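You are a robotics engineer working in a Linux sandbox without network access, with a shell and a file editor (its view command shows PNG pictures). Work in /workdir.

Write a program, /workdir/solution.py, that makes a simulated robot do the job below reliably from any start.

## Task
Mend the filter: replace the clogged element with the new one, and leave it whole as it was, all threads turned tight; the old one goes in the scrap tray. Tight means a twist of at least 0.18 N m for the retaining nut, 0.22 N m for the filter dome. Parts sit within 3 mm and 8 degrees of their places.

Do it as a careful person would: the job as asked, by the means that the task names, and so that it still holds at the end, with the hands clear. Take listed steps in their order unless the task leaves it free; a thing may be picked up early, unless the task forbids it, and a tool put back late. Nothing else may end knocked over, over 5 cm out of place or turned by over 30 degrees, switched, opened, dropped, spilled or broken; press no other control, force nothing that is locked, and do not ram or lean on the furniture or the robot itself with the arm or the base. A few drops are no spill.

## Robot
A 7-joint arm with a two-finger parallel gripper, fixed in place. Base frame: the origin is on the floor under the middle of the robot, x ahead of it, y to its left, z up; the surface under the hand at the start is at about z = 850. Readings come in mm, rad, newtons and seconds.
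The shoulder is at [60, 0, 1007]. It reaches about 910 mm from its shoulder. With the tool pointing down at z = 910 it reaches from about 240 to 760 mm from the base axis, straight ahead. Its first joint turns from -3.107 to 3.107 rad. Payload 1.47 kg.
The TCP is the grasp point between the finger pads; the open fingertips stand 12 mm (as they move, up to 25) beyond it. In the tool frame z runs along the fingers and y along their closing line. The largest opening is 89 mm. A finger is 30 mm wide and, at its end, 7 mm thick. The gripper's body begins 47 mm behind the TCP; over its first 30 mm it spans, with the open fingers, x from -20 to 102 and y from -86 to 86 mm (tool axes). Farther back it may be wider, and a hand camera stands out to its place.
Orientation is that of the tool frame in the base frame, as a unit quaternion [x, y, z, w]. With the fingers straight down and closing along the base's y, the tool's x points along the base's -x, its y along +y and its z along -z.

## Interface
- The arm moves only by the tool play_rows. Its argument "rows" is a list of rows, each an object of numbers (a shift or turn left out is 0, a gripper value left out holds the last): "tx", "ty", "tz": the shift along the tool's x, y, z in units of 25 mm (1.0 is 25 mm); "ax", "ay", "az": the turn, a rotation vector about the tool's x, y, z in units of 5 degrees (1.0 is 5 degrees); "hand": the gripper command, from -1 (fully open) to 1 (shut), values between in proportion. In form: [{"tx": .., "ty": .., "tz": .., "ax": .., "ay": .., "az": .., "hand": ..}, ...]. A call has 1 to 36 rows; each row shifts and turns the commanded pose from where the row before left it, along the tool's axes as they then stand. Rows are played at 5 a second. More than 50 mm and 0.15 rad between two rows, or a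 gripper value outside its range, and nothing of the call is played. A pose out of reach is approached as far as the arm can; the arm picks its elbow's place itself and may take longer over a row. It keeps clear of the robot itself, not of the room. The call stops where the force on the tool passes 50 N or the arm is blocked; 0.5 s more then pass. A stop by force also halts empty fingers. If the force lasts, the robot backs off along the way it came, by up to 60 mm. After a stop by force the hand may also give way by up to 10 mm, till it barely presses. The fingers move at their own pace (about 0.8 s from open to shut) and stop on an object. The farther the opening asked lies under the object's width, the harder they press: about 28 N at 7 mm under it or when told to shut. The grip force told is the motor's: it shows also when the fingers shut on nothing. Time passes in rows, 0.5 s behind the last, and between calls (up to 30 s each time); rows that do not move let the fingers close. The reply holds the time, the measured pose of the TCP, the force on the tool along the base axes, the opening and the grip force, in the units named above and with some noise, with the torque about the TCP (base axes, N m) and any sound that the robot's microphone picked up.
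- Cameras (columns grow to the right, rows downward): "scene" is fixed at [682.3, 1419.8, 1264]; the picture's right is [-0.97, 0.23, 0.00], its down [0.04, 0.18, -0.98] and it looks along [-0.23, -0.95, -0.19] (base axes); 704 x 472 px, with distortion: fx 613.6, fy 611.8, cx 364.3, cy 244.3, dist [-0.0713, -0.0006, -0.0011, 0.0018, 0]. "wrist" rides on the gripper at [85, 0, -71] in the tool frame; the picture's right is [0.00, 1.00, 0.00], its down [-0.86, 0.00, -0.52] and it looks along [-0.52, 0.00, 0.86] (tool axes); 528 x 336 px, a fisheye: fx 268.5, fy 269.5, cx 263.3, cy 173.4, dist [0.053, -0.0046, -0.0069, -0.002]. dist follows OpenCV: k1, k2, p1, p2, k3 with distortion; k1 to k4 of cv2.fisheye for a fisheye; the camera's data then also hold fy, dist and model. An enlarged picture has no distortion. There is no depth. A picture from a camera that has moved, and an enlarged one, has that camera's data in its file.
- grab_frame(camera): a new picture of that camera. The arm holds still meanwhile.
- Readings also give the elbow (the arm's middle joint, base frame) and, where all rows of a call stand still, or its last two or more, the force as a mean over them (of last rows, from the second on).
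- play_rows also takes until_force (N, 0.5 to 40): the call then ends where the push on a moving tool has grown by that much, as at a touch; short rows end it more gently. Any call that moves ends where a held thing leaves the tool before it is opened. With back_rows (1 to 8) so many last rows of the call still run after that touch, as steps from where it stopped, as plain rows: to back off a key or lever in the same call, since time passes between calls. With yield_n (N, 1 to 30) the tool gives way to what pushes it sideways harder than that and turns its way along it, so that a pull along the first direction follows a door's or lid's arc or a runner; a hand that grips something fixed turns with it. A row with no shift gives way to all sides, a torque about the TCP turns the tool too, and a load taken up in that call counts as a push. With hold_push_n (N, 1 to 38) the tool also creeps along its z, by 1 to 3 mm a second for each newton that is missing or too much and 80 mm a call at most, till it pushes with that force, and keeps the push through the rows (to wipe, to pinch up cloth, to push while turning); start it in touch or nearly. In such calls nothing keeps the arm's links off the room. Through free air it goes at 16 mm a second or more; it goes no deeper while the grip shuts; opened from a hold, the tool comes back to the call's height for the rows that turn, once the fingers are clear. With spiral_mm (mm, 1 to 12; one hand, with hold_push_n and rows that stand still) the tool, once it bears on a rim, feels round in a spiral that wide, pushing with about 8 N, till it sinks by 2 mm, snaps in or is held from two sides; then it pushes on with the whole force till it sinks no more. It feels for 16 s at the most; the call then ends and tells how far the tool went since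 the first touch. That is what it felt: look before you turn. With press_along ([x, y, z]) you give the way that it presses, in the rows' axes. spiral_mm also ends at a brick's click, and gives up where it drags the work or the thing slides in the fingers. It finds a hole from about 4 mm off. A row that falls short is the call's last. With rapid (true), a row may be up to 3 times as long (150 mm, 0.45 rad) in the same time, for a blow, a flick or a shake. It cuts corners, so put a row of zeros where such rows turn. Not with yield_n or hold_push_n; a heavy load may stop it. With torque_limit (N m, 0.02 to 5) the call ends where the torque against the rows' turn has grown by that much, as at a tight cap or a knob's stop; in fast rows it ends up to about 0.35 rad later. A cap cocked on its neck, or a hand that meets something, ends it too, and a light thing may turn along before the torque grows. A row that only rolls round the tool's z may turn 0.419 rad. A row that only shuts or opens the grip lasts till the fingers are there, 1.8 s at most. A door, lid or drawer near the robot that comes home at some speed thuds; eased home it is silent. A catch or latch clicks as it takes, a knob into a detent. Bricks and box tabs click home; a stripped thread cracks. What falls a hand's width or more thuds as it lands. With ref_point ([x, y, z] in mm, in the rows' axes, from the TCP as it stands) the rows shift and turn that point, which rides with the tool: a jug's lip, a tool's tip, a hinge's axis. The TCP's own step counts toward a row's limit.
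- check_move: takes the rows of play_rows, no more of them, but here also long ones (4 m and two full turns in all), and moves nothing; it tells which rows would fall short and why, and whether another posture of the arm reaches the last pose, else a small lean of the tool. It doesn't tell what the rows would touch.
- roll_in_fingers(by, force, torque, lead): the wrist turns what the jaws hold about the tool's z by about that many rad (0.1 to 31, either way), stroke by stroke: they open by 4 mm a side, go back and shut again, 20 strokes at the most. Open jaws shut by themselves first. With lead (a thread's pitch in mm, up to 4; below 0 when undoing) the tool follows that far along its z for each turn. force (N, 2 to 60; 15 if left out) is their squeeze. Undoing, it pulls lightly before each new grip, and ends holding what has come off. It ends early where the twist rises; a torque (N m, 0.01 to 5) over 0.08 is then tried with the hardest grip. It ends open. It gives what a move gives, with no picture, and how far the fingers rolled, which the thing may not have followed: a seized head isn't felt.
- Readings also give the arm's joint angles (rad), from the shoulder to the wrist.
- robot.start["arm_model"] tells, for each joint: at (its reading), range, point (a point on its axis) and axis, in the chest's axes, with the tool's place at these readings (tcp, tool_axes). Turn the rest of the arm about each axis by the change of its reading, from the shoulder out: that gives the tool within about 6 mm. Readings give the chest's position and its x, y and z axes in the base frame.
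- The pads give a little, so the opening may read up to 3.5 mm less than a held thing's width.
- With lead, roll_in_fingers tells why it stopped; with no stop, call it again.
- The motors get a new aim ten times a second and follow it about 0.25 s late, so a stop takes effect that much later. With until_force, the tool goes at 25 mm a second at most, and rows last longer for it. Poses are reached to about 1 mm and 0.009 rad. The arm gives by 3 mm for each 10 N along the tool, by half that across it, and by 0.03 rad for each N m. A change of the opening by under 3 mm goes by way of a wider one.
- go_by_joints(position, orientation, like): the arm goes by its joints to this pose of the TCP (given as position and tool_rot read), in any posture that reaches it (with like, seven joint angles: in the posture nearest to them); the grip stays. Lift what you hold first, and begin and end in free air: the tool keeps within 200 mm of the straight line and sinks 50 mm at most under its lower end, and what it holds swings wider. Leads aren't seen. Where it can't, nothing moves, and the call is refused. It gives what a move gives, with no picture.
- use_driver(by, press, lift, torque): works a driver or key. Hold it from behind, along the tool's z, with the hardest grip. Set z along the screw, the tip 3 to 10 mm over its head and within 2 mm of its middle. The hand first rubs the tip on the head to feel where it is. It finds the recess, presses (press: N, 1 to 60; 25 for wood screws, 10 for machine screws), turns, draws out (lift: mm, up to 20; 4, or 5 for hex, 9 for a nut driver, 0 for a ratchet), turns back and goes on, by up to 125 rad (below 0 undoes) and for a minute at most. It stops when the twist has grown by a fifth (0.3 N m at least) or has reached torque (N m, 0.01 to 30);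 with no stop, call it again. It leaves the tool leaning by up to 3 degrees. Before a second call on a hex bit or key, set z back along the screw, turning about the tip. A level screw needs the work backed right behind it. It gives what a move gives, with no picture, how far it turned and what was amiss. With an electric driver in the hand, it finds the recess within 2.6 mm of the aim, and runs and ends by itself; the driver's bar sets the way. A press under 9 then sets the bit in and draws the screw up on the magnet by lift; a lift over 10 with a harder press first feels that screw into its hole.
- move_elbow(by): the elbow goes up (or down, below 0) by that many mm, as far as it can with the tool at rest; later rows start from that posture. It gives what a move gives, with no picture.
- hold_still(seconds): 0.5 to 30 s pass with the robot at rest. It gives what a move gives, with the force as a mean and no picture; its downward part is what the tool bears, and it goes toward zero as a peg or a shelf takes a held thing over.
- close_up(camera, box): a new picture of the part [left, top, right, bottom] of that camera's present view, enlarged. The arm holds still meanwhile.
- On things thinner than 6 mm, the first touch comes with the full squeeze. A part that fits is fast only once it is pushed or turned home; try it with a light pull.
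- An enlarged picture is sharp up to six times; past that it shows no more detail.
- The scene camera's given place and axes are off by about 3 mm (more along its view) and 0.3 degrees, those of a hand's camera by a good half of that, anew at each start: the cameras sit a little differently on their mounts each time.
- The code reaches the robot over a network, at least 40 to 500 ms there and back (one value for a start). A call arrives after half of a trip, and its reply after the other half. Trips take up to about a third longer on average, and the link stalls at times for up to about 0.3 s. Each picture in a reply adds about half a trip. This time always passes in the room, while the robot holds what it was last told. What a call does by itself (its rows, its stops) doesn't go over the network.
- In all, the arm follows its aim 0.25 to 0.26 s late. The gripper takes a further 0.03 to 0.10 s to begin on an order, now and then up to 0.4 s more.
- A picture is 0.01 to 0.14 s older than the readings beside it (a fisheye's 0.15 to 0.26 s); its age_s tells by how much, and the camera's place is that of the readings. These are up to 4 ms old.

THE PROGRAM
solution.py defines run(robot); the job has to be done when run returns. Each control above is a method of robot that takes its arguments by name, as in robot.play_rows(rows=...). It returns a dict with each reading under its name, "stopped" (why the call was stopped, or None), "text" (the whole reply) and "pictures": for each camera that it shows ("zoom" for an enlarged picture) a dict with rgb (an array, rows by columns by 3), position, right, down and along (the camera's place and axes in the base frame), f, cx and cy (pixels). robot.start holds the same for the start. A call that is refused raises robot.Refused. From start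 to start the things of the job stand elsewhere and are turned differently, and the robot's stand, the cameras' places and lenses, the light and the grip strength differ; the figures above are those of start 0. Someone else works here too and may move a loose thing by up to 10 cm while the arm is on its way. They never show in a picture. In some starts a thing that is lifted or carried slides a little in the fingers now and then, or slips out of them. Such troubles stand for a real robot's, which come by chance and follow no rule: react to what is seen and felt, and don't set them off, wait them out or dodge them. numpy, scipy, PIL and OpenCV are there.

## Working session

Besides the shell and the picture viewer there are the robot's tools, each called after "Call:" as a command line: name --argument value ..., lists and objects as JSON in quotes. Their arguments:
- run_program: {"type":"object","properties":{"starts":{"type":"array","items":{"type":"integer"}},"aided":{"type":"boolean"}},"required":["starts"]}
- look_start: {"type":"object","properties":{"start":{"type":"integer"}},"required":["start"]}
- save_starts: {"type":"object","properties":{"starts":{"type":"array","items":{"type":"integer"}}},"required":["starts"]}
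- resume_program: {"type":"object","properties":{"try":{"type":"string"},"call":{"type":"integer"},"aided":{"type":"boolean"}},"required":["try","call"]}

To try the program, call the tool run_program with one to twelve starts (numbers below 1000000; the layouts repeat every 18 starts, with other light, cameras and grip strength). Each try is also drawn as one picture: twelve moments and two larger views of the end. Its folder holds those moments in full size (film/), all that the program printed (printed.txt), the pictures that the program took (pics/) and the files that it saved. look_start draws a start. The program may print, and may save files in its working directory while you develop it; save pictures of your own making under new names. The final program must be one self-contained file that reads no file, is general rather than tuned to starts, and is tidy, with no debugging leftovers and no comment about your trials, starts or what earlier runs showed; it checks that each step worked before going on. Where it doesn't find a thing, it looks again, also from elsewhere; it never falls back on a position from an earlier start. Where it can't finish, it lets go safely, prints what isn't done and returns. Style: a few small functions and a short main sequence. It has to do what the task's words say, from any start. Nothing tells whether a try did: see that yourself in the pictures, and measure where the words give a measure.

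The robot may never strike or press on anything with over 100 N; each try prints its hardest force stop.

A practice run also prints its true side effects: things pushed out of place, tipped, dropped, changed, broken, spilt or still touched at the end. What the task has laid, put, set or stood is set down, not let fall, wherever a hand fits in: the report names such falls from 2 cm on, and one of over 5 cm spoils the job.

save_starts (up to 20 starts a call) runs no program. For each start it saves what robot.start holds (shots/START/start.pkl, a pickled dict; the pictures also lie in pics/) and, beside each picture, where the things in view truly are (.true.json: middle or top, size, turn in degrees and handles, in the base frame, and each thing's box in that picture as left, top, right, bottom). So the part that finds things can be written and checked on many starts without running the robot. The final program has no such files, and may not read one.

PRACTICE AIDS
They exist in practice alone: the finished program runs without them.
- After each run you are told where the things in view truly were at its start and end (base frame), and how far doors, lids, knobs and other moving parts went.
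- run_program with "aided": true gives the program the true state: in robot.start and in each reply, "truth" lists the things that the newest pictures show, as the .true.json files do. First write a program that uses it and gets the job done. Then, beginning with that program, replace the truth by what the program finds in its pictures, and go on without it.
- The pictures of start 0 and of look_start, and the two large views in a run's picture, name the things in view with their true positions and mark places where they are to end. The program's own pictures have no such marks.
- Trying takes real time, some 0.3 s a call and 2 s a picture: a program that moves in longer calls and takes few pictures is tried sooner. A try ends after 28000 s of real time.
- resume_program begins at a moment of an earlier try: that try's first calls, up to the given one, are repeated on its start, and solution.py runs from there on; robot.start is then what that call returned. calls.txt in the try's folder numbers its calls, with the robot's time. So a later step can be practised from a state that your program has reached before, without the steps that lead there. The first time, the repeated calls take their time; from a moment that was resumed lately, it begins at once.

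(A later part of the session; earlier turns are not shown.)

```bash
cd /workdir; ls; ls src runs | tail -80; wc -l src/*.py
```

```text
dev
m_s0.png
m_s1.png
m_w0.png
m_w1.png
pics
runs
shots
solution.py
src
start0
039_start101
039_start106
039_start109
039_start111
039_start112
039_start207
040_start1031
040_start2050
040_start214
040_start215
040_start216
040_start217
040_start225
040_start243
040_start3067
040_start4085
040_start5103
040_start6121
041_start216
041_start243
042_start120
042_start121
042_start243
042_start4
043_start120
043_start121
043_start243
043_start4
044_start0
044_start1
044_start12
044_start13
044_start2
044_start3
044_start4
044_start5
044_start6
044_start7
044_start8
044_start9
045_start120
045_start243
045_start4
045_start5
045_start6
045_start8
046_start120
046_start243
046_start4
046_start5
046_start6
046_start8
047_start120
047_start2
047_start243
047_start3
047_start4
047_start5
047_start6
047_start8
048_start2
048_start216
048_start5
048_start5103
048_start6
048_start9

src:
a_head.py
b_see.py
build.sh
c_arm.py
d_move.py
dbg.py
e_job.py
ed.py
x_dump.py
x_flip.py
x_init.py
x_stress.py
   82 src/a_head.py
  153 src/b_see.py
  140 src/c_arm.py
  182 src/d_move.py
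   88 src/dbg.py
  486 src/e_job.py
    4 src/ed.py
    5 src/x_dump.py
   22 src/x_flip.py
    6 src/x_init.py
   20 src/x_stress.py
 1188 total
```

```bash
cd /workdir/src; cat a_head.py b_see.py
```

```text
"""Mend the vacuum filter: dome off, nut off, element swapped, nut and dome on again and tight.

Lengths are in mm, angles in rad, twists in N m, places in the robot's base frame.
"""
from collections import namedtuple
from contextlib import suppress

import cv2
import numpy as np
from scipy.optimize import least_squares
from scipy.signal import fftconvolve
from scipy.sparse.csgraph import dijkstra
from scipy.spatial.transform import Rotation

BENCH = 850.0
TRAY_RIM = 28.0
STUD_TOP = BENCH + 94
CARRY = BENCH + 125         # a held part's foot passes over the filter at this height, with room to slide
CLEAR = BENCH + 137         # the empty hand passes over the filter at this height
HIGH = BENCH + 305          # the hand passes over the leaflet at this height
REACH = 660.0               # parts are stood no farther than this from the shoulder
PAD = 16.0                  # the pads' working point lies this far beyond the TCP
WRIST = 2.2                 # a stroke begins with the last joint this far from its middle
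STROKE = 2 * WRIST
UP = np.array([0.0, 0.0, 1.0])
random = np.random.default_rng(0)

# seat: height of the foot when fitted; hold: height of the pads over the foot;
# rings: circular edges as (radius, height over the foot); twist: what it is tightened to
Part = namedtuple("Part", "name width height seat hold rings pitch twist")
DOME = Part("filter dome", 54, 76, BENCH + 34, 40, ((27, 16), (23.6, 15), (26.5, 73)), 2.0, 0.38)
NUT = Part("retaining nut", 30, 15, BENCH + 86, 10, ((14.6, 15), (3.4, 15)), 1.0, 0.29)
OLD = Part("clogged element", 32, 40, BENCH + 46, 18, ((16, 40), (7.4, 40)), 0.0, 0.0)
NEW = OLD._replace(name="new element")

# an obstacle, as an upright cylinder
Pillar = namedtuple("Pillar", "x y radius top bottom", defaults=(3000, 0))


class Failed(Exception):
    """The job cannot go on."""


class Dropped(Exception):
    """The part is not, or no longer, in the fingers."""


def point(xy, z):
    return np.array([xy[0], xy[1], z], float)


def distance(a, b):
    return np.linalg.norm(np.asarray(a)[..., :2] - np.asarray(b)[..., :2], axis=-1)


def grid(centre, reach, step):
    offsets = np.arange(-round(reach / step), round(reach / step) + 1) * step
    return np.dstack(np.meshgrid(centre[0] + offsets, centre[1] + offsets, indexing="ij"))


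def peak(xy, score):
    best = np.unravel_index(score.argmax(), score.shape)
    return xy[best], score[best]


def ramp(value, full):
    return np.nan_to_num(np.clip(value / full, 0, 1))


def gap_to(cells):
    """How far each cell of a 2.5 mm grid is from the nearest of the given ones."""
    return cv2.distanceTransform((~cells).astype(np.uint8), cv2.DIST_L2, 3) * 2.5


def attitude(yaw, lean=0.0):
    """Fingers down, the camera's side toward yaw, the fingertips swung toward that side by lean."""
    return Rotation.from_euler("ZXY", np.stack(np.broadcast_arrays(yaw, np.pi, lean), -1))


def yaw_of(rotation):
    x, y, _ = rotation.apply([1, 0, 0])
    return np.arctan2(y, x)


# ---------------------------------------------------------------- seeing

class View:
    """A picture as log brightness, blueness and redness, with the camera that took it."""

    def __init__(self, picture, correction=np.zeros(6)):
        self.picture = picture
        self.eye = np.array(picture["position"]) + correction[:3]
        self.axes = Rotation.from_rotvec(correction[3:]).apply([picture[k] for k in ("right", "down", "along")])
        smooth = cv2.GaussianBlur(picture["rgb"].astype(np.float32), (0, 0), 0.7)
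        r, g, b = cv2.split(np.log(smooth + 12))
        self.tones = np.dstack([(r + g + b) / 3, b - (r + g) / 2, r - (g + b) / 2])
        self.tones[..., 1:] -= np.median(self.tones[..., 1:], (0, 1))

    def pixels(self, points):
        lens = self.picture
        x, y, z = np.moveaxis((points - self.eye) @ self.axes.T, -1, 0)
        off_axis = np.hypot(x, y) + 1e-9
        angle = np.arctan2(off_axis, z)
        k = lens.get("dist", np.zeros(4))
        if lens.get("model") == "fisheye":
            radius = angle * np.polyval([*k[::-1], 1], angle ** 2)
        else:
            radius = np.tan(angle) * np.polyval([k[1], k[0], 1], np.tan(angle) ** 2)
        scale = np.where(angle < 1.1, radius, 99) / off_axis
        return np.stack([lens["cx"] + lens["f"] * x * scale, lens["cy"] + lens.get("fy", lens["f"]) * y * scale], -1)

    def sample(self, xy, z):
        """The tones at a grid of places at height z; nan outside the picture."""
        uv = self.pixels(np.dstack([xy, np.full(xy.shape[:2], z)])).astype(np.float32)
        return cv2.remap(self.tones, uv[..., 0], uv[..., 1], cv2.INTER_LINEAR, borderValue=(np.nan,) * 3)

    def probe(self, xy):
        """A function that samples (toward the camera, sideways, height) around each place of the grid."""
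        front = self.eye[:2] - xy
        front /= np.linalg.norm(front, axis=-1, keepdims=True) + 1e-6
        side = front[..., ::-1] * [-1, 1]
        return lambda *spots: np.array([self.sample(xy + f * front + s * side, BENCH + h) for f, s, h in spots])


def filter_score(view, xy):
    """A blue nut on a dull element on a black block."""
    at = view.probe(xy)
    nut = at((0, -9, 98), (0, 9, 98), (-7, 0, 101), (10, 0, 97)).mean(0)
    beside = np.median(at((0, -22, 98), (0, 22, 98), (-26, 0, 105)), 0)
    body = at((16, -7, 62), (16, 7, 62)).mean(0)
    block = at((26, -12, 40), (26, 12, 40), (32, -16, 22), (32, 16, 22), (32, 0, 18)).mean(0)
    bench = np.median(at((85, 0, 0), (65, -60, 0), (65, 60, 0)), 0)
    return (ramp((nut - np.maximum(beside, body))[..., 1], 0.3)
            * ramp((bench - block)[..., 0], 0.9) * ramp((body - block)[..., 0], 0.35))


def post_score(view, xy, step):
    """An upright 45 mm profile: a dark groove in each face that is seen, and its two outlines."""
    at = view.probe(xy)
    lines = {s: at(*[(0, s, h) for h in range(30, 400, 40)])[..., 0] for s in (-9, -3, 0, 3, 9)}
    seen = np.maximum(np.isfinite(lines[0]).sum(0), 3)
    groove = ramp(np.minimum(lines[-9], lines[9]) - lines[0], 0.6).sum(0) / seen
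    edge = ramp(np.abs(lines[-3] - lines[3]), 0.3).sum(0) / seen
    front = (view.eye[:2] - xy) / (distance(view.eye, xy)[..., None] + 1e-6)
    best = 0
    for turn in np.arange(0, np.pi / 2, np.pi / 24):
        normals = np.array([(np.cos(a), np.sin(a)) for a in turn + np.arange(4) * np.pi / 2])
        grooves = weights = outlines = 0
        for n, m in zip(normals, np.roll(normals, 1, 0)):
            weight = np.clip(front @ n - 0.3, 0, 1)
            grooves += weight * np.roll(groove, -np.round(22 * n / step).astype(int), (0, 1))
            is_outline = (front @ n) * (front @ m) < 0
            outlines += is_outline * np.roll(edge, -np.round(22 * (n + m) / step).astype(int), (0, 1))
            weights += weight
        best = np.maximum(best, grooves / (weights + 1e-6) * outlines / 2)
    return cv2.dilate(best * (distance(view.eye, xy) > 50), np.ones((3, 3)))


def ring_score(view, centre, reach, step, radius, z):
    """How well the picture's edges follow a level circle, for centres on a grid."""
    spokes = grid((0, 0), radius + 2 * step, step) @ [1, 1j]
    ring = np.clip(1 - np.abs(np.abs(spokes) - radius) / step, 0, 1)
    flat = view.sample(grid(centre, (round(reach / step) + len(ring) // 2) * step, step), z)
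    dx, dy = np.gradient(cv2.GaussianBlur(flat, (0, 0), 0.35 / step), step, axis=(0, 1))
    slope = np.nan_to_num(dx + 1j * dy)
    power = (np.abs(slope) ** 2).sum(2)
    edges = (slope ** 2).sum(2) / (power + 4e-4) * np.minimum(power / 0.25, 1) ** 0.15
    return fftconvolve(edges, ring / ring.sum() * np.exp(-2j * np.angle(spokes)), "valid").real


def fit_rings(view, part, foot, reach, step=0.2):
    """The axis of an upright part near foot, and how well it fits, from 0 to 1."""
    scores = [ring_score(view, foot, reach, step, radius, foot[2] + height) for radius, height in part.rings]
    return peak(grid(foot, reach, step), np.mean(scores, 0))


def has_colour(view, part, xy):
    """Whether a part at these places would show its colour: only the nut is blue, only the clogged element brown."""
    at, radius, half = view.probe(xy), part.width / 2, part.height / 2
    top = at((radius - 5, 0, part.height), (0, radius - 5, part.height), (0, 5 - radius, part.height)).mean(0)
    side = at((radius, 0, half), (radius - 2, 7, half), (radius - 2, -7, half)).mean(0)
    return ((top[..., 1] > 0.18) == (part is NUT)) & ((side[..., 2] > 0.35) == (part is OLD))


def part_score(view, part, centre, reach):
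    """How well an upright part on the bench fits, for places 2.5 mm apart."""
    edges = np.mean([ring_score(view, centre, reach, 1.25, radius, BENCH + height) for radius, height in part.rings], 0)
    return cv2.dilate(edges.clip(0), np.ones((3, 3)))[::2, ::2] * has_colour(view, part, grid(centre, reach, 2.5))


def blue_patch(view, xy, step):
    """How well a blue patch of the nut's size fits, whichever way up it is."""
    blue = (view.sample(xy, BENCH + 15)[..., 1] > 0.25).astype(np.float32)
    return np.clip(cv2.GaussianBlur(blue, (0, 0), 8 / step) - 1.5 * cv2.GaussianBlur(blue, (0, 0), 25 / step), 0, 1)


def flute_heading(view, middle):
    """The heading of the axis of a nut that stands on its rim: its flutes run that way."""
    xy = grid(middle, 10, 0.25)
    dx, dy = np.gradient(cv2.GaussianBlur(view.sample(xy, BENCH + 28)[..., 0], (0, 0), 1), 0.25)
    across = np.nan_to_num(dx + 1j * dy)
    return np.angle(-(across ** 2 / (np.abs(across) ** 2 + 4e-4)).sum()) / 2


def is_upside_down(view, middle):
    """Whether the nut shows the chamfer round the mouth of its thread."""
    return ring_score(view, middle, 0.4, 0.2, 4.9, BENCH + NUT.height).max() > 0.52


def is_free(view, spot):
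    """Whether the bench is plain on the camera's side of a spot."""
    xy = grid(spot, 45, 2.5)
    tones = view.sample(xy, BENCH + 10)[(distance(xy, spot) < 45) & ((xy - spot) @ (view.eye[:2] - spot) > 0)]
    return (np.abs(tones - np.nanmedian(tones, 0)) > (0.7, 0.3, 0.3)).any(1).mean() < 0.05


def fit_tray(views, near, reach):
    """The middle of the red tray, or None."""
    xy = grid(near, reach, 2.0)
    red = np.nansum([np.sign(view.sample(xy, BENCH + TRAY_RIM)[..., 2] - 0.45) for view in views], 0) > 0
    outlines, _ = cv2.findContours(red.astype(np.uint8), cv2.RETR_EXTERNAL, cv2.CHAIN_APPROX_SIMPLE)
    for outline in sorted(outlines, key=cv2.contourArea, reverse=True)[:1]:
        (column, row), sides, _ = cv2.minAreaRect(outline)
        if 40 < min(sides) and max(sides) < 72:
            return xy[round(row), round(column)]


def bare_bench(view, xy, centre):
    """The cells of the grid that belong to the featureless surface around centre; hue tells it from the floor."""
    flat = cv2.GaussianBlur(view.sample(xy, BENCH), (5, 5), 1) * [1, 4, 4]
    slope = np.linalg.norm(np.gradient(flat, axis=(0, 1)), axis=(0, -1))
    smooth = (slope < 0.038) & (flat[..., 0] > np.nanmedian(flat[..., 0]) - 0.9)
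    _, labels = cv2.connectedComponents(cv2.erode(smooth.astype(np.uint8), np.ones((3, 3))), connectivity=4)
    sizes = np.bincount(labels[distance(xy, centre) < 150], minlength=labels.max() + 1)
    return (labels > 0) & (sizes[labels] > 0.25 * sizes[1:].max(initial=0))
```

```bash
cd /workdir/src; cat c_arm.py d_move.py
```

```text
# ---------------------------------------------------------------- the arm's shape

class Body:
    """Kinematics from the robot's own model, and spheres that cover forearm and hand."""

    # (joint, along its axis, radius) and (x, y, z in the tool frame, radius)
    LINKS = np.array([(3, 0, 55), (3, -45, 55), (5, -35, 48)] + [(4, -s, 46) for s in range(0, 301, 30)])
    HAND = np.array([(0, 0, -200, 48), (0, 0, -150, 48), (0, 0, -100, 46), (-48, 0, -90, 28), (50, 0, -95, 18),
                     (85, 0, -71, 28), (0, 38, -62, 28), (0, -38, -62, 28), (0, 45, -35, 22), (0, -45, -35, 22),
                     (0, 22, 2, 18), (0, -22, 2, 18)])
    # the robot's mast and its head, and the unseen room behind it
    STAND = [Pillar(-100, 172, 30), Pillar(-90, 177, 105, 1600, 1480), Pillar(-3000, 0, 2680)]

    def __init__(self, start):
        model, chest = start["arm_model"], np.array(start["chest position"])
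        self.at = np.array(model["at"])
        self.limits = np.array(model["range"]).T * 0.98
        self.pivots = np.array(model["point"] + [model["tcp"]]) + chest
        self.axes = np.array(model["axis"]) / np.linalg.norm(model["axis"], axis=1, keepdims=True)
        self.tool = np.array(model["tool_axes"]).T
        self.shoulder = self.pivots[0]

    def forward(self, q):
        """For postures (..., 7): the joints' points followed by the TCP, their axes, the tool's frame."""
        turns = Rotation.from_rotvec(((q - self.at)[..., None] * self.axes).reshape(-1, 3)).as_matrix()
        turns = turns.reshape(q.shape + (3, 3))
        frame = np.broadcast_to(np.eye(3), q.shape[:-1] + (3, 3))
        points, axes = [np.broadcast_to(self.shoulder, q.shape[:-1] + (3,))], []
        for i in range(7):
            frame = frame @ turns[..., i, :, :]
            axes.append(frame @ self.axes[i])
            points.append(points[-1] + frame @ (self.pivots[i + 1] - self.pivots[i]))
        return np.stack(points, -2), np.stack(axes, -2), frame @ self.tool

    def swivel(self, points):
        """How far the elbow is swung to the left of the upright plane through shoulder and wrist."""
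        out = points[..., 5, :] - self.shoulder
        left = np.cross(UP, out)
        above = np.cross(out, left) / np.linalg.norm(out, axis=-1, keepdims=True)
        elbow = points[..., 3, :] - self.shoulder
        return np.arctan2((elbow * left).sum(-1), (elbow * above).sum(-1))

    def bearing(self, place):
        return np.arctan2(place[..., 1] - self.shoulder[1], place[..., 0] - self.shoulder[0])

    def inverse(self, places, frames, swivels, q=None):
        """Postures for n tool poses and elbow swivels, and which of them are well within reach."""
        if q is None:
            roll = self.bearing(places) - np.arctan2(frames[:, 1, 0], frames[:, 0, 0])
            q = np.stack(np.broadcast_arrays(self.bearing(places) + swivels, 0.5, -1.5 * swivels, 1.3, 0, 1.2,
                                             (roll + np.pi) % (2 * np.pi) - np.pi), -1)
        for _ in range(16):
            points, _, tool = self.forward(q[:, None] + 1e-5 * np.eye(8, 7, -1))
            miss = np.concatenate([(points[..., 7, :] - places[:, None]) / 300,
                                   (tool - frames[:, None]).reshape(len(q), 8, 9),
                                   (self.swivel(points) - swivels[:, None])[..., None]], -1)
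            slope = (miss[:, 1:] - miss[:, :1]) / 1e-5
            step = np.linalg.solve(slope @ slope.swapaxes(1, 2) + 1e-4 * np.eye(7), slope @ miss[:, 0, :, None])[..., 0]
            q = np.clip(q - step / np.maximum(1, np.abs(step).max(1, keepdims=True) / 0.5), *self.limits)
        return q, (np.abs(miss[:, 0]).max(1) < 1e-3) & (q[:, 3] < 2.85)

    def rooms(self, q, obstacles):
        """Gaps between each sphere and the nearest of some pillars."""
        points, axes, tool = self.forward(q)
        joint = self.LINKS[:, 0]
        centres = np.concatenate([points[..., joint, :] + axes[..., joint, :] * self.LINKS[:, 1:2],
                                  points[..., 7:, :] + self.HAND[:, :3] @ tool.swapaxes(-1, -2)], -2)[..., None, :]
        obstacles = np.reshape(obstacles, (-1, 5))
        aside = distance(centres, obstacles) - obstacles[:, 2]
        above = np.maximum(centres[..., 2] - obstacles[:, 3], obstacles[:, 4] - centres[..., 2])
        gaps = np.where((aside > 0) & (above > 0), np.hypot(aside, above), np.maximum(aside, above))
        return gaps.min(-1, initial=500) - np.r_[self.LINKS[:, 2], self.HAND[:, 3]]

    def ease(self, q, obstacles):
        """Postures that lead straight away from the obstacles until there is room."""
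        path = [q]
        while self.rooms(path[-1], obstacles).min() < 20 and len(path) < 40:
            crowding = np.exp(-self.rooms(path[-1] + 1e-3 * np.eye(8, 7, -1), obstacles) / 8).sum(1)
            slope = crowding[1:] - crowding[0]
            path.append(np.clip(path[-1] - 0.015 * slope / np.linalg.norm(slope), *self.limits))
        return path[:0:-8][::-1]

    def legs(self, starts, stops, ends, groups, wanted):
        """For straight moves in joint space on the way between two ends: the room to spare, and the most lean.

        Each group of obstacles is to get the wanted room, or what it has at the ends; the TCP is not to sink.
        """
        q = np.linspace(starts, stops, int(np.abs(stops - starts).max() / 0.09) + 8)
        points, _, tool = self.forward(q)
        spare = np.min([self.rooms(q, group).min((0, -1)) - min(self.rooms(ends, group).min() - 3, wanted)
                        for group in [*groups, self.STAND]], 0)
        sinks = points[..., 7, 2].min(0) < self.forward(ends)[0][:, 7, 2].min() - 9
        return np.where(sinks, -1, spare), np.arccos(-tool[..., 2, 2].max(0) * 0.999)

    def stations(self, q, toward, count):
        """Random postures of the same kind as q, high above the bench, between q and a bearing."""
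        start = self.bearing(self.forward(q)[0][7])
        bearing = start + random.random(count) * (toward - start) + random.normal(0, 0.45, count)
        out = np.stack([np.cos(bearing), np.sin(bearing), 0 * bearing], -1)
        out *= random.triangular(160, 180, 480, (count, 1))
        places = point(self.shoulder, HIGH) + out + random.triangular(5, 15, 120, (count, 1)) * UP
        frames = attitude(bearing + random.uniform(-2.8, 2.8, count)).as_matrix()
        seeds = q + np.outer(bearing - start, np.eye(7)[0])
        postures, reached = self.inverse(places, frames, random.normal(0, 0.3, count), seeds)
        return postures[reached]

    def direct(self, q0, q1, groups):
        """Postures that lead the TCP straight from q0 to q1, or None."""
        for count in 2, 3, 5:
            path = np.linspace(q0, q1, count)
            points, _, tool = self.forward(path)
            path, reached = self.inverse(np.linspace(*points[[0, -1], 7], count), tool, self.swivel(points), path)
            if reached[1:-1].all() and self.legs(path[:-1], path[1:], path[[0, -1]], groups, 30)[0].min() > 0:
                return list(path[1:])

    def detour(self, q0, q1, post):
        """Postures high above the bench that lead from q0 round the post to q1, or None."""
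        ends = np.array([q0, q1])
        near, far = self.bearing(self.forward(ends)[0][:, 7])
        tucked = np.array([near + 0.3 * np.sign(near - far), -0.4, 0, 1.8, 0, 1.8, 0])
        scattered = random.normal(np.vstack([np.linspace(q0, q1, 500), np.linspace(q0, tucked, 2500)]), 0.3)
        nodes = np.vstack([self.stations(q0, far, 80), self.stations(tucked, far, 80), self.stations(q1, near, 80),
                           np.clip(random.permutation(scattered), *(0.95 * self.limits))])
        heights, room = self.forward(nodes)[0][:, 7, 2], self.rooms(nodes, post + self.STAND).min(1)
        nodes = np.vstack([ends, nodes[(heights > HIGH) & (heights < HIGH + 200) & (room > 15)][:240]])
        length = np.linalg.norm(nodes[:, None] - nodes, axis=-1)
        linked = (length.argsort().argsort() < 12) | (random.random(length.shape) < 0.04)
        linked[:2] = True
        pairs, costs = np.argwhere(np.triu(linked | linked.T, 1)), np.zeros_like(length)
        for batch in np.array_split(pairs[length[tuple(pairs.T)].argsort()], 40):
            i, j = batch.T
            spare, lean = self.legs(nodes[i], nodes[j], ends, [post], 15)
            costs[i, j] = (spare > 0) * (0.3 + length[i, j] + lean ** 5 + np.clip(20 - spare, 0, None) / 10)
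        _, after = dijkstra(costs, directed=False, indices=1, return_predecessors=True)
        path = [0]
        while after[path[-1]] >= 0:
            path.append(after[path[-1]])
        return list(nodes[path[1:]]) or None


# ---------------------------------------------------------------- moving

class Arm:
    """The robot, with what it holds, and the post and other tall things that it has to keep off."""

    def __init__(self, robot):
        self.robot, self.reply, self.body = robot, robot.start, Body(robot.start)
        self.post, self.tall = [], []
        self.hand = -1.0
        self.held = None
        self.mount = np.zeros(6)        # error of the hand camera's place and aim, in the tool frame
        self.first = self.position, self.rotation, View(robot.start["pictures"]["wrist"])

    @property
    def position(self):
        return np.array(self.reply["position"])

    @property
    def rotation(self):
        return Rotation.from_quat(self.reply["tool_rot"])

    @property
    def posture(self):
        return np.array(self.reply["joint angles"])

    @property
    def pads(self):
        return self.position + self.rotation.apply(PAD * UP)

    def look(self, at=None, radius=40):
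        """A view from the hand camera: all of it, or enlarged around a point."""
        if at is None:
            picture = self.robot.grab_frame(camera="wrist")["pictures"]["wrist"]
        else:
            position, rotation, view = self.first
            at = position + (rotation * self.rotation.inv()).apply(at - self.position)
            half = min(int(radius * view.picture["f"] / np.linalg.norm(at - view.eye)), 160)
            u, v = np.clip(view.pixels(at), half, np.array(view.tones.shape[1::-1]) - half).astype(int).tolist()
            box = [u - half, v - half, u + half, v + half]
            picture = self.robot.close_up(camera="wrist", box=box)["pictures"]["zoom"]
        return View(picture, self.rotation.apply(self.mount.reshape(2, 3)).ravel())

    def heed(self, reply):
        """Take in a reply; tell whether a touch or a twist ended the call."""
        self.reply, why = reply, reply["stopped"] or ""
        if self.held and ("left the tool" in why or reply["opening"] < 9):
            part, self.held = self.held, None
            raise Dropped(f"the {part.name} slipped out")
        if "blocked" in why:
            raise Failed(why)
        return bool(why)

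    def play(self, rows, **options):
        return self.heed(self.robot.play_rows(rows=[dict(row, hand=self.hand) for row in rows], **options))

    def glide(self, pads, rotation=None, step=15.0, **options):
        """Move the pads' working point in a straight line."""
        start, rotation = self.rotation, self.rotation if rotation is None else rotation
        shift = pads - rotation.apply(PAD * UP) - self.position
        turn = (start.inv() * rotation).as_rotvec()
        count = int(np.clip(np.ceil(max(np.linalg.norm(shift) / step, np.linalg.norm(turn) / 0.1)), 1, 35))
        rows = [np.r_[(start * Rotation.from_rotvec(turn * i / count)).inv().apply(shift) / 25, np.degrees(turn) / 5]
                for i in range(count)]
        names = "tx", "ty", "tz", "ax", "ay", "az"
        return self.play([dict(zip(names, (row / count).tolist())) for row in rows] + [{}], **options)

    def settle(self, pads, rotation, within):
        """Work off what the last move left, in free air."""
        for _ in range(4):
            miss = (self.pads - pads) * [1, 1, 0.35]
            if np.linalg.norm(miss) < within and (self.rotation * rotation.inv()).magnitude() < 0.01:
                return
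            self.glide(pads, rotation)

    def feel(self, pads, rotation, step=2.0, force=4):
        """Go gently toward a place; tell whether something is in the way."""
        for _ in range(6):
            before = self.position
            if not self.glide(pads, rotation, step, until_force=force):
                return False
            if np.linalg.norm(self.position - before) < 1.0:
                break
        return True

    def approach(self, pads, rotation, within=0.9):
        """Go gently and exactly to a place; tell whether it was reached."""
        if self.feel(pads, rotation, step=4):
            return False
        self.settle(pads, rotation, within)
        return True

    def rise(self, z):
        """Go straight up, unless the wrist is bent backward and has no room to."""
        if self.pads[2] < z - 3 and self.posture[5] > 0:
            self.glide(point(self.pads, z))

    def roll(self, angle, push=0.0, step=0.4, **options):
        """Turn about the tool's axis, clockwise from above, after a push along it."""
        angle = np.clip(angle, *(0.95 * self.body.limits[:, 6] - self.posture[6]))
        count = int(abs(angle) / step) + 1
        rows = [{"tz": push / 25}] * bool(push) + [{"az": float(np.degrees(angle) / 5 / count)}] * count
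        return self.play(rows + [{}], **options)

    def weigh(self, lift=0.0):
        """The mean upward force on the tool, after raising it by so much."""
        self.play([{"tz": -lift / 25}] + [{}] * 4)
        return self.reply.get("mean force", self.reply["force"])[2]

    def grope(self):
        """Feel round in a spiral, pressing straight down, till the held part sinks into place."""
        self.play([{}] * 3, hold_push_n=8, spiral_mm=4, press_along=self.rotation.inv().apply(-UP).tolist())

    def open(self, width):
        self.held, self.hand = None, float(np.clip(1 - 2 * width / 89, -1, 1))
        for _ in range(3):
            self.play([{}])
            if abs(self.reply["opening"] - width) < 4:
                return

    def grip(self, part):
        self.hand = 1.0
        self.play([{}])
        if abs(self.reply["opening"] - part.width) > 5:
            raise Dropped(f"the fingers missed the {part.name}")
        self.held = part

    def jump(self, q, hop=1.2):
        """Go straight to a posture, by the joints."""
        hops = int(np.abs(q - self.posture)[:6].max() / hop) + 1
        for step in np.linspace(self.posture, q, hops + 1)[1:]:
            points, _, tool = self.body.forward(step)
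            if self.heed(self.robot.go_by_joints(position=points[7].tolist(), like=step.tolist(),
                                                 orientation=Rotation.from_matrix(tool).as_quat().tolist())):
                raise Failed(self.reply["stopped"])

    def go(self, q):
        """Go to a posture, round the post where need be."""
        for attempt in range(24):
            try:
                for step in self.body.ease(self.posture, self.post + self.body.STAND):
                    self.jump(step)
                route = None if attempt % 2 else self.body.direct(self.posture, q, [self.post, self.tall])
                if not route:
                    self.rise(HIGH)
                    route = self.body.detour(self.posture, q, self.post)
                for step in route or []:
                    self.jump(step, 1.2 / (1 + attempt % 3))
                if route:
                    return
            except self.robot.Refused:
                pass
        raise Failed("there is no clear way past the post")

    def ways(self, places, leans=(0.0,), turns=np.linspace(-2.75, 2.75, 15), things=(), swing=0.0):
        """Attitudes, each with its first posture, that bring the pads to all the places; the roomiest first.

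        The elbow swings aside while the tool rolls, the more so the farther out it begins: room is kept for
        so much swing at the last place.
        """
        places, found = np.atleast_2d(places), []
        turn, swivel = (a.ravel() for a in np.meshgrid(turns, [0, -0.35, 0.35, -0.7, 0.7, -1.1, 1.1]))
        for lean in leans:
            rotations = attitude(self.body.bearing(places[0]) + turn, lean)
            solved = [self.body.inverse(place - rotations.apply(PAD * UP), rotations.as_matrix(), swivel + swung)
                      for place, swung in [(place, 0) for place in places] + [(places[-1], swing)] * bool(swing)]
            q, reached = np.array([s[0] for s in solved]), np.all([s[1] for s in solved], 0)
            to_post = self.body.rooms(q, self.post).min((0, 2))
            to_things = self.body.rooms(q[-1], things).min(1)
            merit = (3 * np.minimum(to_things, 15) + np.minimum(to_post, 35) + 0.5 * np.minimum(to_post, 100)
                     - 80 * abs(lean) - (80 if swing else 15) * np.abs(swivel) - 3 * np.abs(q[0] - self.posture).sum(1))
            found += [(merit[i], turn[i], rotations[i], q[0, i]) for i in np.flatnonzero(reached & (to_post > 10))]
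            if any(way[0] > 70 for way in found):
                break
        best = []
        for way in sorted(found, key=lambda way: -way[0]):
            if all(abs(way[1] - other[1]) > 0.7 for other in best):
                best.append(way)
        if not best:
            raise Failed(f"no posture reaches {places[-1].round()}")
        return [way[2:] for way in best]
```

```bash
cd /workdir/src; cat e_job.py
```

```text
# ---------------------------------------------------------------- finding things

def find_post(arm, scene):
    """Place the post from two sides or more; where it is not ahead of the camera, look behind."""
    xy = grid(arm.position, 570, 3.0)
    weights = (1 + cv2.dilate(post_score(scene, xy, 3.0), np.ones((3, 3)))) * (distance(xy, arm.position) > 65)
    votes = post_score(arm.first[2], xy, 3.0)
    spot, sureness = peak(xy, votes * weights)
    if sureness < 0.7:
        arm.glide(arm.pads - arm.rotation.apply([60, 0, 0]), until_force=6)
        turns = -np.sign(arm.posture[6]) * np.array([1.8, 1.4])
    elif distance(spot, arm.position) > 100:
        turns = [-0.9 * np.sign(arm.rotation.inv().apply(point(spot - arm.position[:2], 0))[1])]
    else:
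        turns = []
    for turn in turns:
        arm.jump(np.clip(arm.posture + turn * np.eye(7)[6], *arm.body.limits))
        votes += post_score(arm.look(), xy, 3.0) * (distance(xy, arm.position) > 65)
    spot, sureness = peak(xy, votes * weights)
    arm.post = [Pillar(*spot, 30)] if sureness > 0.6 else []


def find_filter(arm, scene):
    """The filter's rough place: from the start's pictures, confirmed by two sights of its nut from high above."""
    xy, shoulder = grid((400, 0), 700, 4.0), arm.body.shoulder[:2]
    votes = sum(np.sqrt(cv2.dilate(filter_score(view, xy), np.ones((5, 5)))) for view in (scene, arm.first[2]))
    votes *= (distance(xy, shoulder) > 250) & (distance(xy, shoulder) < 720)
    for step in arm.body.ease(arm.posture, arm.post + arm.body.STAND):
        arm.jump(step)
    arm.rise(HIGH)
    sights = []
    for attempt in range(10):
        foot = point(peak(xy, votes)[0], NUT.seat)
        perch = shoulder + (foot[:2] - shoulder) * min(0.9, 540 / distance(foot, shoulder))
        ways = arm.ways(point(perch, HIGH), turns=[-2.2, -1.4, 1.4, 2.2])
        arm.go(ways[attempt % len(ways)][1])
        view = arm.look(foot + NUT.height * UP, 75)
        spot, fit = fit_rings(view, NUT, foot, 48, 0.3)
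        if fit > 0.35 and any(distance(spot, seen) < 7 and distance(view.eye, eye) > 40 for seen, eye in sights):
            return spot
        votes += np.sqrt(cv2.dilate(filter_score(arm.look(), xy), np.ones((3, 3))))
        if fit > 0.35:
            sights.append((spot, view.eye))
        else:
            votes *= 1 - 0.4 * (distance(xy, foot) < 45)
    raise Failed("the filter is not to be seen")


def calibrate(arm, axis):
    """Sight the nut from several sides and heights: this gives both its axis and the camera's error."""
    top, sights = NUT.seat + NUT.height, []

    def misses(guess):
        out = [guess[2:5] / 15, guess[5:] / 0.03]
        for rotation, eye, ray in sights:
            eye, ray = eye + rotation.apply(guess[2:5]), ray + np.cross(rotation.apply(guess[5:]), ray)
            out.append((eye + ray * (top - eye[2]) / ray[2])[:2] - guess[:2])
        return np.concatenate(out)

    for spread in 1.0, 0.7:
        for height, turn in (110, 2.1), (110, 0), (110, -2.1), (35, -2.6), (35, -0.9), (35, 0.9), (35, 2.6):
            arm.go(arm.ways(point(axis, top + height), turns=[turn * spread])[0][1])
            view = arm.look(point(axis, top), 32)
            seen, fit = fit_rings(view, NUT, point(axis, NUT.seat), 10)
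            if fit > 0.25:
                sights.append((arm.rotation, view.eye, point(seen, top) - view.eye))
        guess = np.r_[axis, np.zeros(6)]
        for loss in "linear", "soft_l1", "cauchy":
            guess = least_squares(misses, guess, loss=loss, f_scale=0.4, x_scale=[1] * 5 + [0.005] * 3).x
        if (np.linalg.norm(misses(guess)[6:].reshape(-1, 2), axis=1) < 0.7).sum() >= 5:
            arm.mount = guess[2:]
            return guess[:2]
    raise Failed("the filter's axis cannot be made out")


class Bench:
    """Where the filter, the tray and the loose parts are, and where the bench is bare."""

    def __init__(self, arm):
        self.arm = arm
        self.places = {NEW: None}
        self.axis = self.xy = self.tray = self.bare = self.covered = None

    def explore(self):
        arm = self.arm
        scene = View(arm.robot.start["pictures"]["scene"])
        arm.open(0)
        find_post(arm, scene)
        rough = find_filter(arm, scene)
        arm.open(89)
        self.axis = calibrate(arm, rough)
        self.xy = grid(self.axis, 380, 2.5)
        self.survey(again=False)

    def survey(self, again=True):
        """Look all round from over the filter; when looking again, from other sides and heights."""
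        arm, views = self.arm, []
        arm.rise(CLEAR)
        shift, height = (random.uniform(-0.55, 0.55), random.uniform(175, 215)) if again else (0, 210)
        for turn in np.sign(arm.posture[6] + 1e-6) * np.array([-2.2, -0.75, 0.75, 2.2]):
            arm.go(arm.ways(point(self.axis, BENCH + height), turns=[turn + shift])[0][1])
            views.append(arm.look())
        self.bare = np.any([bare_bench(view, self.xy, self.axis) for view in views], 0)
        self.tray = fit_tray(views, self.axis, 380)
        on_bench = ramp(cv2.blur(self.bare.astype(np.float32), (41, 41)), 0.5) * (distance(self.xy, self.axis) > 48)
        for part in self.places:
            votes = sum(part_score(view, part, self.axis, 380) for view in views)
            spot, sureness = peak(self.xy, votes * on_bench)
            self.places[part] = spot if sureness > 0.45 else None
        depth = gap_to(self.bare)
        self.covered = (depth > 22) & (depth < 130) & (distance(self.xy, self.axis) > 80)
        if self.tray is not None:
            self.covered &= distance(self.xy, self.tray) > 75
        cells = self.covered & (np.indices(depth.shape) % 6 == 0).all(0)
        arm.tall = [Pillar(*spot, 8, BENCH + min(2.6 * d, 240)) for spot, d in zip(self.xy[cells], depth[cells])]

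    def things(self, other_than=None):
        """Pillars over all that stands on the bench."""
        things = [Pillar(*self.axis, 45, BENCH + 40), Pillar(*self.axis, 20, BENCH + 102)] + self.arm.tall
        if self.tray is not None:
            things.append(Pillar(*self.tray, 68, BENCH + TRAY_RIM))
        return things + [Pillar(*spot, part.width / 2, BENCH + part.height) for part, spot in self.places.items()
                         if spot is not None and part is not other_than]

    def free_spot(self, taken):
        """A bare place near the filter, away from other things and easy to reach."""
        shoulder = self.arm.body.shoulder[:2]
        reach = distance(self.xy, shoulder)
        wants = [(gap_to(~self.bare), 60, 12), (gap_to(self.covered), 140, 25), (reach, 380, 30), (-reach, -620, 30)]
        wants += [(distance(self.xy, spot), 110, 20) for spot in [*self.places.values(), *taken] if spot is not None]
        for post in self.arm.post:
            bearing = self.arm.body.bearing
            aside = (bearing(self.xy) - bearing(np.array(post))) * np.sign(bearing(self.axis) - bearing(np.array(post)))
            wants.append((aside * distance(post, shoulder), 140, 18))
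        cost = sum((np.clip(wanted - gap, 0, None) / tolerance) ** 2 for gap, wanted, tolerance in wants)
        return peak(self.xy, -cost - distance(self.xy, self.axis) / 60 - 1000 * (reach > REACH))[0]

    def room_to_lean(self, lean):
        """The bare spot, and the yaw there, that leave the hand the most room both upright and leaning so far."""
        body = self.arm.body
        obstacles = np.array(self.things(NUT) + [post._replace(radius=50) for post in self.arm.post])
        cells = (gap_to(~self.bare) > 25) & (distance(self.xy, self.axis) < 260)
        spots = random.choice(self.xy[cells & (distance(self.xy, body.shoulder) < REACH)], 1000)
        yaws, rooms = body.bearing(spots) + random.uniform(-2.4, 2.4, len(spots)), []
        for tilt, height in (0, BENCH + 15), (lean, BENCH + 15), (lean, CLEAR + 15):
            rotations = attitude(yaws, tilt)
            places = np.insert(spots, 2, height, 1) - rotations.apply(PAD * UP)
            postures, reached = body.inverse(places, rotations.as_matrix(), 0 * yaws)
            reached &= postures[:, 5] > 0.15
            rooms.append(np.where(reached, [body.rooms(q, obstacles).min() for q in postures], -99))
        best = np.min(rooms, 0).argmax()
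        return spots[best], yaws[best]


# ---------------------------------------------------------------- handling

class Job:
    """Taking parts off the filter and putting them on."""

    def __init__(self, arm):
        self.arm, self.bench = arm, Bench(arm)
        self.lean = self.hold = 0.0         # of the present grip: the tool's lean, the pads' height over the foot
        self.offset = np.zeros(3)           # from the pads to the held part's foot, in the tool frame
        self.strokes = {}                   # how many strokes each part took to come off

    def hover(self, foot, **options):
        """Carry the held part to over a place; returns the tool's attitude there."""
        self.arm.rise(CARRY + self.hold)
        rotation, q = self.arm.ways([point(foot, CARRY + self.hold), foot + self.hold * UP], [self.lean], **options)[0]
        self.arm.go(q)
        return rotation

    def let_go(self, part):
        self.arm.open(part.width + 16)
        self.arm.glide(self.arm.pads + (part.height - self.hold + 15) * UP, step=8)
        self.arm.rise(CLEAR)

    def set_down(self, part, foot, rotation):
        """Lower the held part till it stands, and let go; False where it does not come to rest at that height."""
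        arm = self.arm
        if arm.feel(foot + (self.hold + 15) * UP, rotation, step=5):
            self.hold = min(arm.pads[2] - foot[2], part.height + 10)        # it may have slid: expect that next time
        elif arm.feel(foot + (part.hold - 8) * UP, rotation):
            self.let_go(part)
            return True
        return False

    def park(self, part):
        """Stand the held part on a free spot."""
        bench, taken = self.bench, []
        for _ in range(4):
            bench.places[part] = None
            spot = bench.free_spot(taken)
            rotation = self.hover(point(spot, BENCH), things=bench.things())
            if is_free(self.arm.look(), spot) and self.set_down(part, point(spot, BENCH), rotation):
                bench.places[part] = spot
                return
            taken.append(spot)
        raise Failed(f"there is no place for the {part.name}")

    def scrap(self, part):
        """Stand the held part in the tray."""
        arm, bench = self.arm, self.bench
        for _ in range(6):
            if bench.tray is None:
                bench.survey()
                continue
            aim = bench.tray
            rotation = self.hover(point(aim, BENCH + 4), things=arm.tall)
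            spot = bench.tray = fit_tray([arm.look()], aim, 200)
            if spot is not None and distance(spot, aim) < 20 and self.set_down(part, point(spot, BENCH + 4), rotation):
                bench.tray = fit_tray([arm.look()], spot, 200)
                if bench.tray is None or distance(bench.tray, spot) > 35:
                    raise Dropped(f"the tray is no longer under the {part.name}")
                bench.places.pop(part, None)
                return
        raise Failed("the scrap tray cannot be made out")

    def fetch(self, part):
        """Find the part on the bench and lift it; False where it is not on the bench."""
        arm, bench = self.arm, self.bench
        for attempt in range(4):
            if attempt or bench.places.get(part) is None:
                bench.places[part] = None
                bench.survey()
                if bench.places[part] is None:
                    return False
                if part is NUT and not self.right_nut():
                    continue
            foot = point(bench.places[part], BENCH)
            arm.open(part.width + 24)
            places = [point(foot, CARRY + part.hold + 3), foot + part.hold * UP]
            for rotation, q in arm.ways(places, leans=(0, 0.25, 0.4, 0.6), things=bench.things(part))[:2]:
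                arm.go(q)
                if self.pick(part, foot, rotation):
                    return True
                arm.rise(CLEAR)
        raise Failed(f"the {part.name} cannot be picked up")

    def right_nut(self):
        """See that the nut lies the right way up, turning it over where need be; False where it is not seen."""
        arm, bench = self.arm, self.bench
        top_faces = None
        for _ in range(6):
            foot = point(bench.places[NUT], BENCH)
            arm.open(NUT.width + 24)
            arm.go(arm.ways(point(foot, CLEAR), things=bench.things())[0][1])
            view, xy = arm.look(foot + 10 * UP, 55), grid(foot, 45, 1.0)
            middle, blueness = peak(xy, blue_patch(view, xy, 1.0))
            if blueness < 0.3:
                break
            axis, flatness = fit_rings(view, NUT, point(middle, BENCH), 12)
            if flatness < 0.6:
                headings = flute_heading(view, middle) + np.array([0, np.pi])
                if top_faces is not None:
                    headings = headings[np.cos(headings - top_faces) >= 0]
                top_faces = self.tip_nut(middle, [0.85], turns=headings - arm.body.bearing(middle))
            elif is_upside_down(view, axis):
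                top_faces = self.tip_nut(axis, [-0.5, 0.85])
            else:
                bench.places[NUT] = axis
                return True
        return False

    def tip_nut(self, spot, leans, **options):
        """Give the nut a quarter turn, so that its underside comes to face the yaw that is returned.

        It is gripped across and set down with the tool leaning forward. A flat nut needs more of a turn than
        one on its rim, and is first gripped anew with the tool leaning back.
        """
        arm, bench = self.arm, self.bench
        self.lean, self.hold = 0.0, NUT.hold
        rotation = self.hover(point(spot, BENCH), things=bench.things(NUT), **options)
        for lean in leans:
            if not arm.approach(point(spot, BENCH + self.hold), rotation):
                raise Dropped("something is in the way of the toppled nut")
            arm.grip(NUT)
            self.swing(spot, yaw_of(rotation), 0.0)
            spot, yaw = bench.room_to_lean(lean)
            self.swing(spot, yaw, 0.0)
            if not self.set_down(NUT, point(spot, BENCH), self.swing(spot, yaw, max(lean, 0.0))):
                raise Failed("there is no room to turn the nut over")
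            bench.places[NUT] = spot
            rotation = self.swing(spot, yaw, min(lean, 0.0))
        return yaw

    def swing(self, spot, yaw, lean):
        """Hover over a spot with the tool at this yaw and lean."""
        self.lean, self.hold = lean, NUT.hold + 15 * abs(np.sin(lean))
        return self.hover(point(spot, BENCH), turns=[yaw - self.arm.body.bearing(spot)])

    def sight(self, part, foot, reach):
        """Where the part's foot is, near the place expected; None where it is not seen there."""
        view = self.arm.look(foot + part.height / 2 * UP, 0.8 * part.width + 2 * reach)
        xy, fit = fit_rings(view, part, foot, reach)
        if fit > 0.28 and (foot[2] > BENCH or has_colour(view, part, xy[None, None])):
            return point(xy, foot[2])

    def pick(self, part, foot, rotation):
        """Look, go down to just over the part, look again and grip it."""
        arm = self.arm
        self.lean = float(np.arcsin(rotation.apply([1, 0, 0])[2]))
        self.hold = max(part.hold, 10 + 15 * abs(np.sin(self.lean)))
        for reach, height in (14, part.height + 14), (6, self.hold):
            foot = self.sight(part, foot, reach)
            if foot is None or not arm.approach(foot + height * UP, rotation):
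                return False
        arm.grip(part)
        self.offset = arm.rotation.inv().apply(foot - arm.pads) * [1, 0, 1]
        return True

    def reach_around(self, part, **options):
        """Put the open fingers around a part on the filter."""
        arm, pads = self.arm, point(self.bench.axis, part.seat + part.hold)
        self.lean, self.hold = 0.0, part.hold
        arm.rise(CLEAR)
        arm.open(part.width + 16)
        rotation, q = arm.ways([point(pads, CLEAR), pads], **options)[0]
        arm.go(q)
        if not arm.approach(pads, rotation, 0.7):
            raise Failed(f"something is in the way of the {part.name}")

    def regrip(self, part, raised, wrist):
        """Let go, roll the last joint back to an angle, and grip the part where it stands over its seat."""
        arm = self.arm
        arm.open(part.width + 12)
        arm.roll(wrist - arm.posture[6])
        upright = attitude(yaw_of(arm.rotation))
        arm.settle(point(self.bench.axis, part.seat + part.hold + raised), upright, 0.9)
        arm.grip(part)

    def unscrew(self, part):
        """Undo the part stroke by stroke till a light pull lifts it."""
        arm, lead = self.arm, part.pitch * STROKE / (2 * np.pi)
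        self.reach_around(part, turns=[-WRIST], swing=-0.5)
        free = arm.weigh()
        arm.grip(part)
        for stroke in range(1, 16):
            if arm.roll(-STROKE, push=-lead - 0.5, torque_limit=1.5):
                raise Failed(f"the {part.name} does not turn")
            if arm.weigh(lift=2.0) > free - 2.5 and not arm.feel(arm.pads + 8 * UP, arm.rotation):
                self.strokes.setdefault(part, stroke)
                return
            self.regrip(part, lead * stroke, WRIST)
        raise Failed(f"the {part.name} does not come off")

    def take_off(self, part):
        if part.pitch:
            self.unscrew(part)
        else:
            self.reach_around(part, turns=[0.0])
            self.arm.grip(part)
        if self.arm.feel(point(self.arm.pads, CARRY + self.hold), self.arm.rotation, step=4, force=12):
            raise Failed(f"the {part.name} sticks")

    def put_on(self, part):
        """Lower the held part till it is seated or its thread holds it; False where it has slid or catches."""
        arm = self.arm
        if part.pitch and abs(self.lean) > 0.1:
            return False
        room_to_turn = {"turns": [WRIST], "swing": 0.5} if part.pitch else {}
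        rotation = self.hover(point(self.bench.axis, part.seat), **room_to_turn)
        expected = arm.pads + arm.rotation.apply(self.offset)
        seen = self.sight(part, expected, 7)
        if seen is None or distance(seen, expected) > 3:
            return False
        seated = point(self.bench.axis, part.seat) - rotation.apply(self.offset) - (seen - expected) / 2
        above = seated + (18 if part is DOME else STUD_TOP + 6 - part.seat) * UP
        entered = seated[2] + (9 if part.pitch else 4.5)
        for attempt in range(3):
            arm.approach(above, rotation, 0.7)
            free = arm.weigh()
            arm.feel(seated - 4 * UP, rotation)
            if attempt or arm.pads[2] > entered:
                arm.grope()
            if arm.pads[2] < entered and not part.pitch:
                return True
            if arm.pads[2] < entered:
                arm.roll(np.pi / 2, push=1.5, step=0.25, torque_limit=0.2)
                if arm.weigh(lift=4.5) < free - 3:
                    return True
            if arm.feel(point(arm.pads, above[2]), arm.rotation, force=8):
                return True
        return False

    def tighten(self, part):
        """Turn on in small steps till the wrist bears the part's twist."""
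        borne = [0, 0]
        for _ in range(18):
            self.arm.roll(0.035)
            borne.append(self.arm.reply["wrist_torque"][2])
            if np.mean(borne[-3:]) > part.twist:
                return True
        return False

    def screw_on(self, part):
        """Turn the part on stroke by stroke till it is tight."""
        arm, lead = self.arm, part.pitch * STROKE / (2 * np.pi)
        self.hold = part.hold
        for stroke in range(self.strokes[part] + 5):
            self.regrip(part, max(5.5 - lead * stroke, 0), -WRIST)
            if arm.roll(STROKE, push=lead + 0.7, step=0.25, torque_limit=0.2) and self.tighten(part):
                return
        raise Failed(f"the {part.name} does not come tight")

    def sits(self, part):
        """Whether the part is seen on its seat."""
        foot = point(self.bench.axis, part.seat)
        for _, q in self.arm.ways(point(foot, CLEAR + 10))[:3]:
            self.arm.go(q)
            seen = self.sight(part, foot, 7)
            if seen is not None and distance(seen, foot) < 2:
                return True
        return False

    def remove(self, part, put_away):
        """Take the part off and put it away; where it slips out, find it again."""
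        on_filter = True
        for _ in range(5):
            try:
                if on_filter or not self.fetch(part):
                    self.take_off(part)
                return put_away(part)
            except Dropped as trouble:
                print(trouble)
                self.arm.open(part.width + 24)
                on_filter = False
        raise Failed(f"the {part.name} keeps slipping out")

    def install(self, part):
        """Fetch the part, fit it and check its seat; where that fails, stand it on the bench and grip it anew."""
        for _ in range(7):
            try:
                if not self.fetch(part):
                    if not part.pitch and self.sits(part):
                        return
                    self.take_off(part)
                elif self.put_on(part):
                    if part.pitch:
                        self.screw_on(part)
                    self.let_go(part)
                    self.bench.places.pop(part)
                    if self.sits(part):
                        return
                    self.take_off(part)
                self.park(part)
            except Dropped as trouble:
                print(trouble)
                self.arm.open(part.width + 24)
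                self.bench.places[part] = None
        raise Failed(f"the {part.name} does not go on")

    def withdraw(self):
        """Set down whatever is still held, and take the hand clear."""
        arm, troubles = self.arm, (Failed, Dropped, self.arm.robot.Refused)
        with suppress(*troubles):
            if arm.held and arm.pads[2] > CARRY:
                self.park(arm.held)
        with suppress(*troubles):
            if arm.held and distance(arm.pads, self.bench.axis) > 10:
                arm.feel(point(arm.pads, BENCH), arm.rotation, step=5)
        with suppress(*troubles):
            if arm.held:
                self.let_go(arm.held)
            arm.rise(BENCH + 210)


def run(robot):
    job = Job(Arm(robot))
    steps = [("find the filter and its parts", job.bench.explore),
             ("take the dome off", lambda: job.remove(DOME, job.park)),
             ("take the nut off", lambda: job.remove(NUT, job.park)),
             ("put the clogged element in the tray", lambda: job.remove(OLD, job.scrap)),
             ("fit the new element", lambda: job.install(NEW)),
             ("screw the nut on", lambda: job.install(NUT)),
             ("screw the dome on", lambda: job.install(DOME))]
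    try:
        while steps:
            steps[0][1]()
            steps.pop(0)
        print("The filter is mended.")
    except (Failed, robot.Refused) as trouble:
        print(f"Stopped: {trouble}. Not done: {'; '.join(name for name, _ in steps)}.")
    job.withdraw()
```

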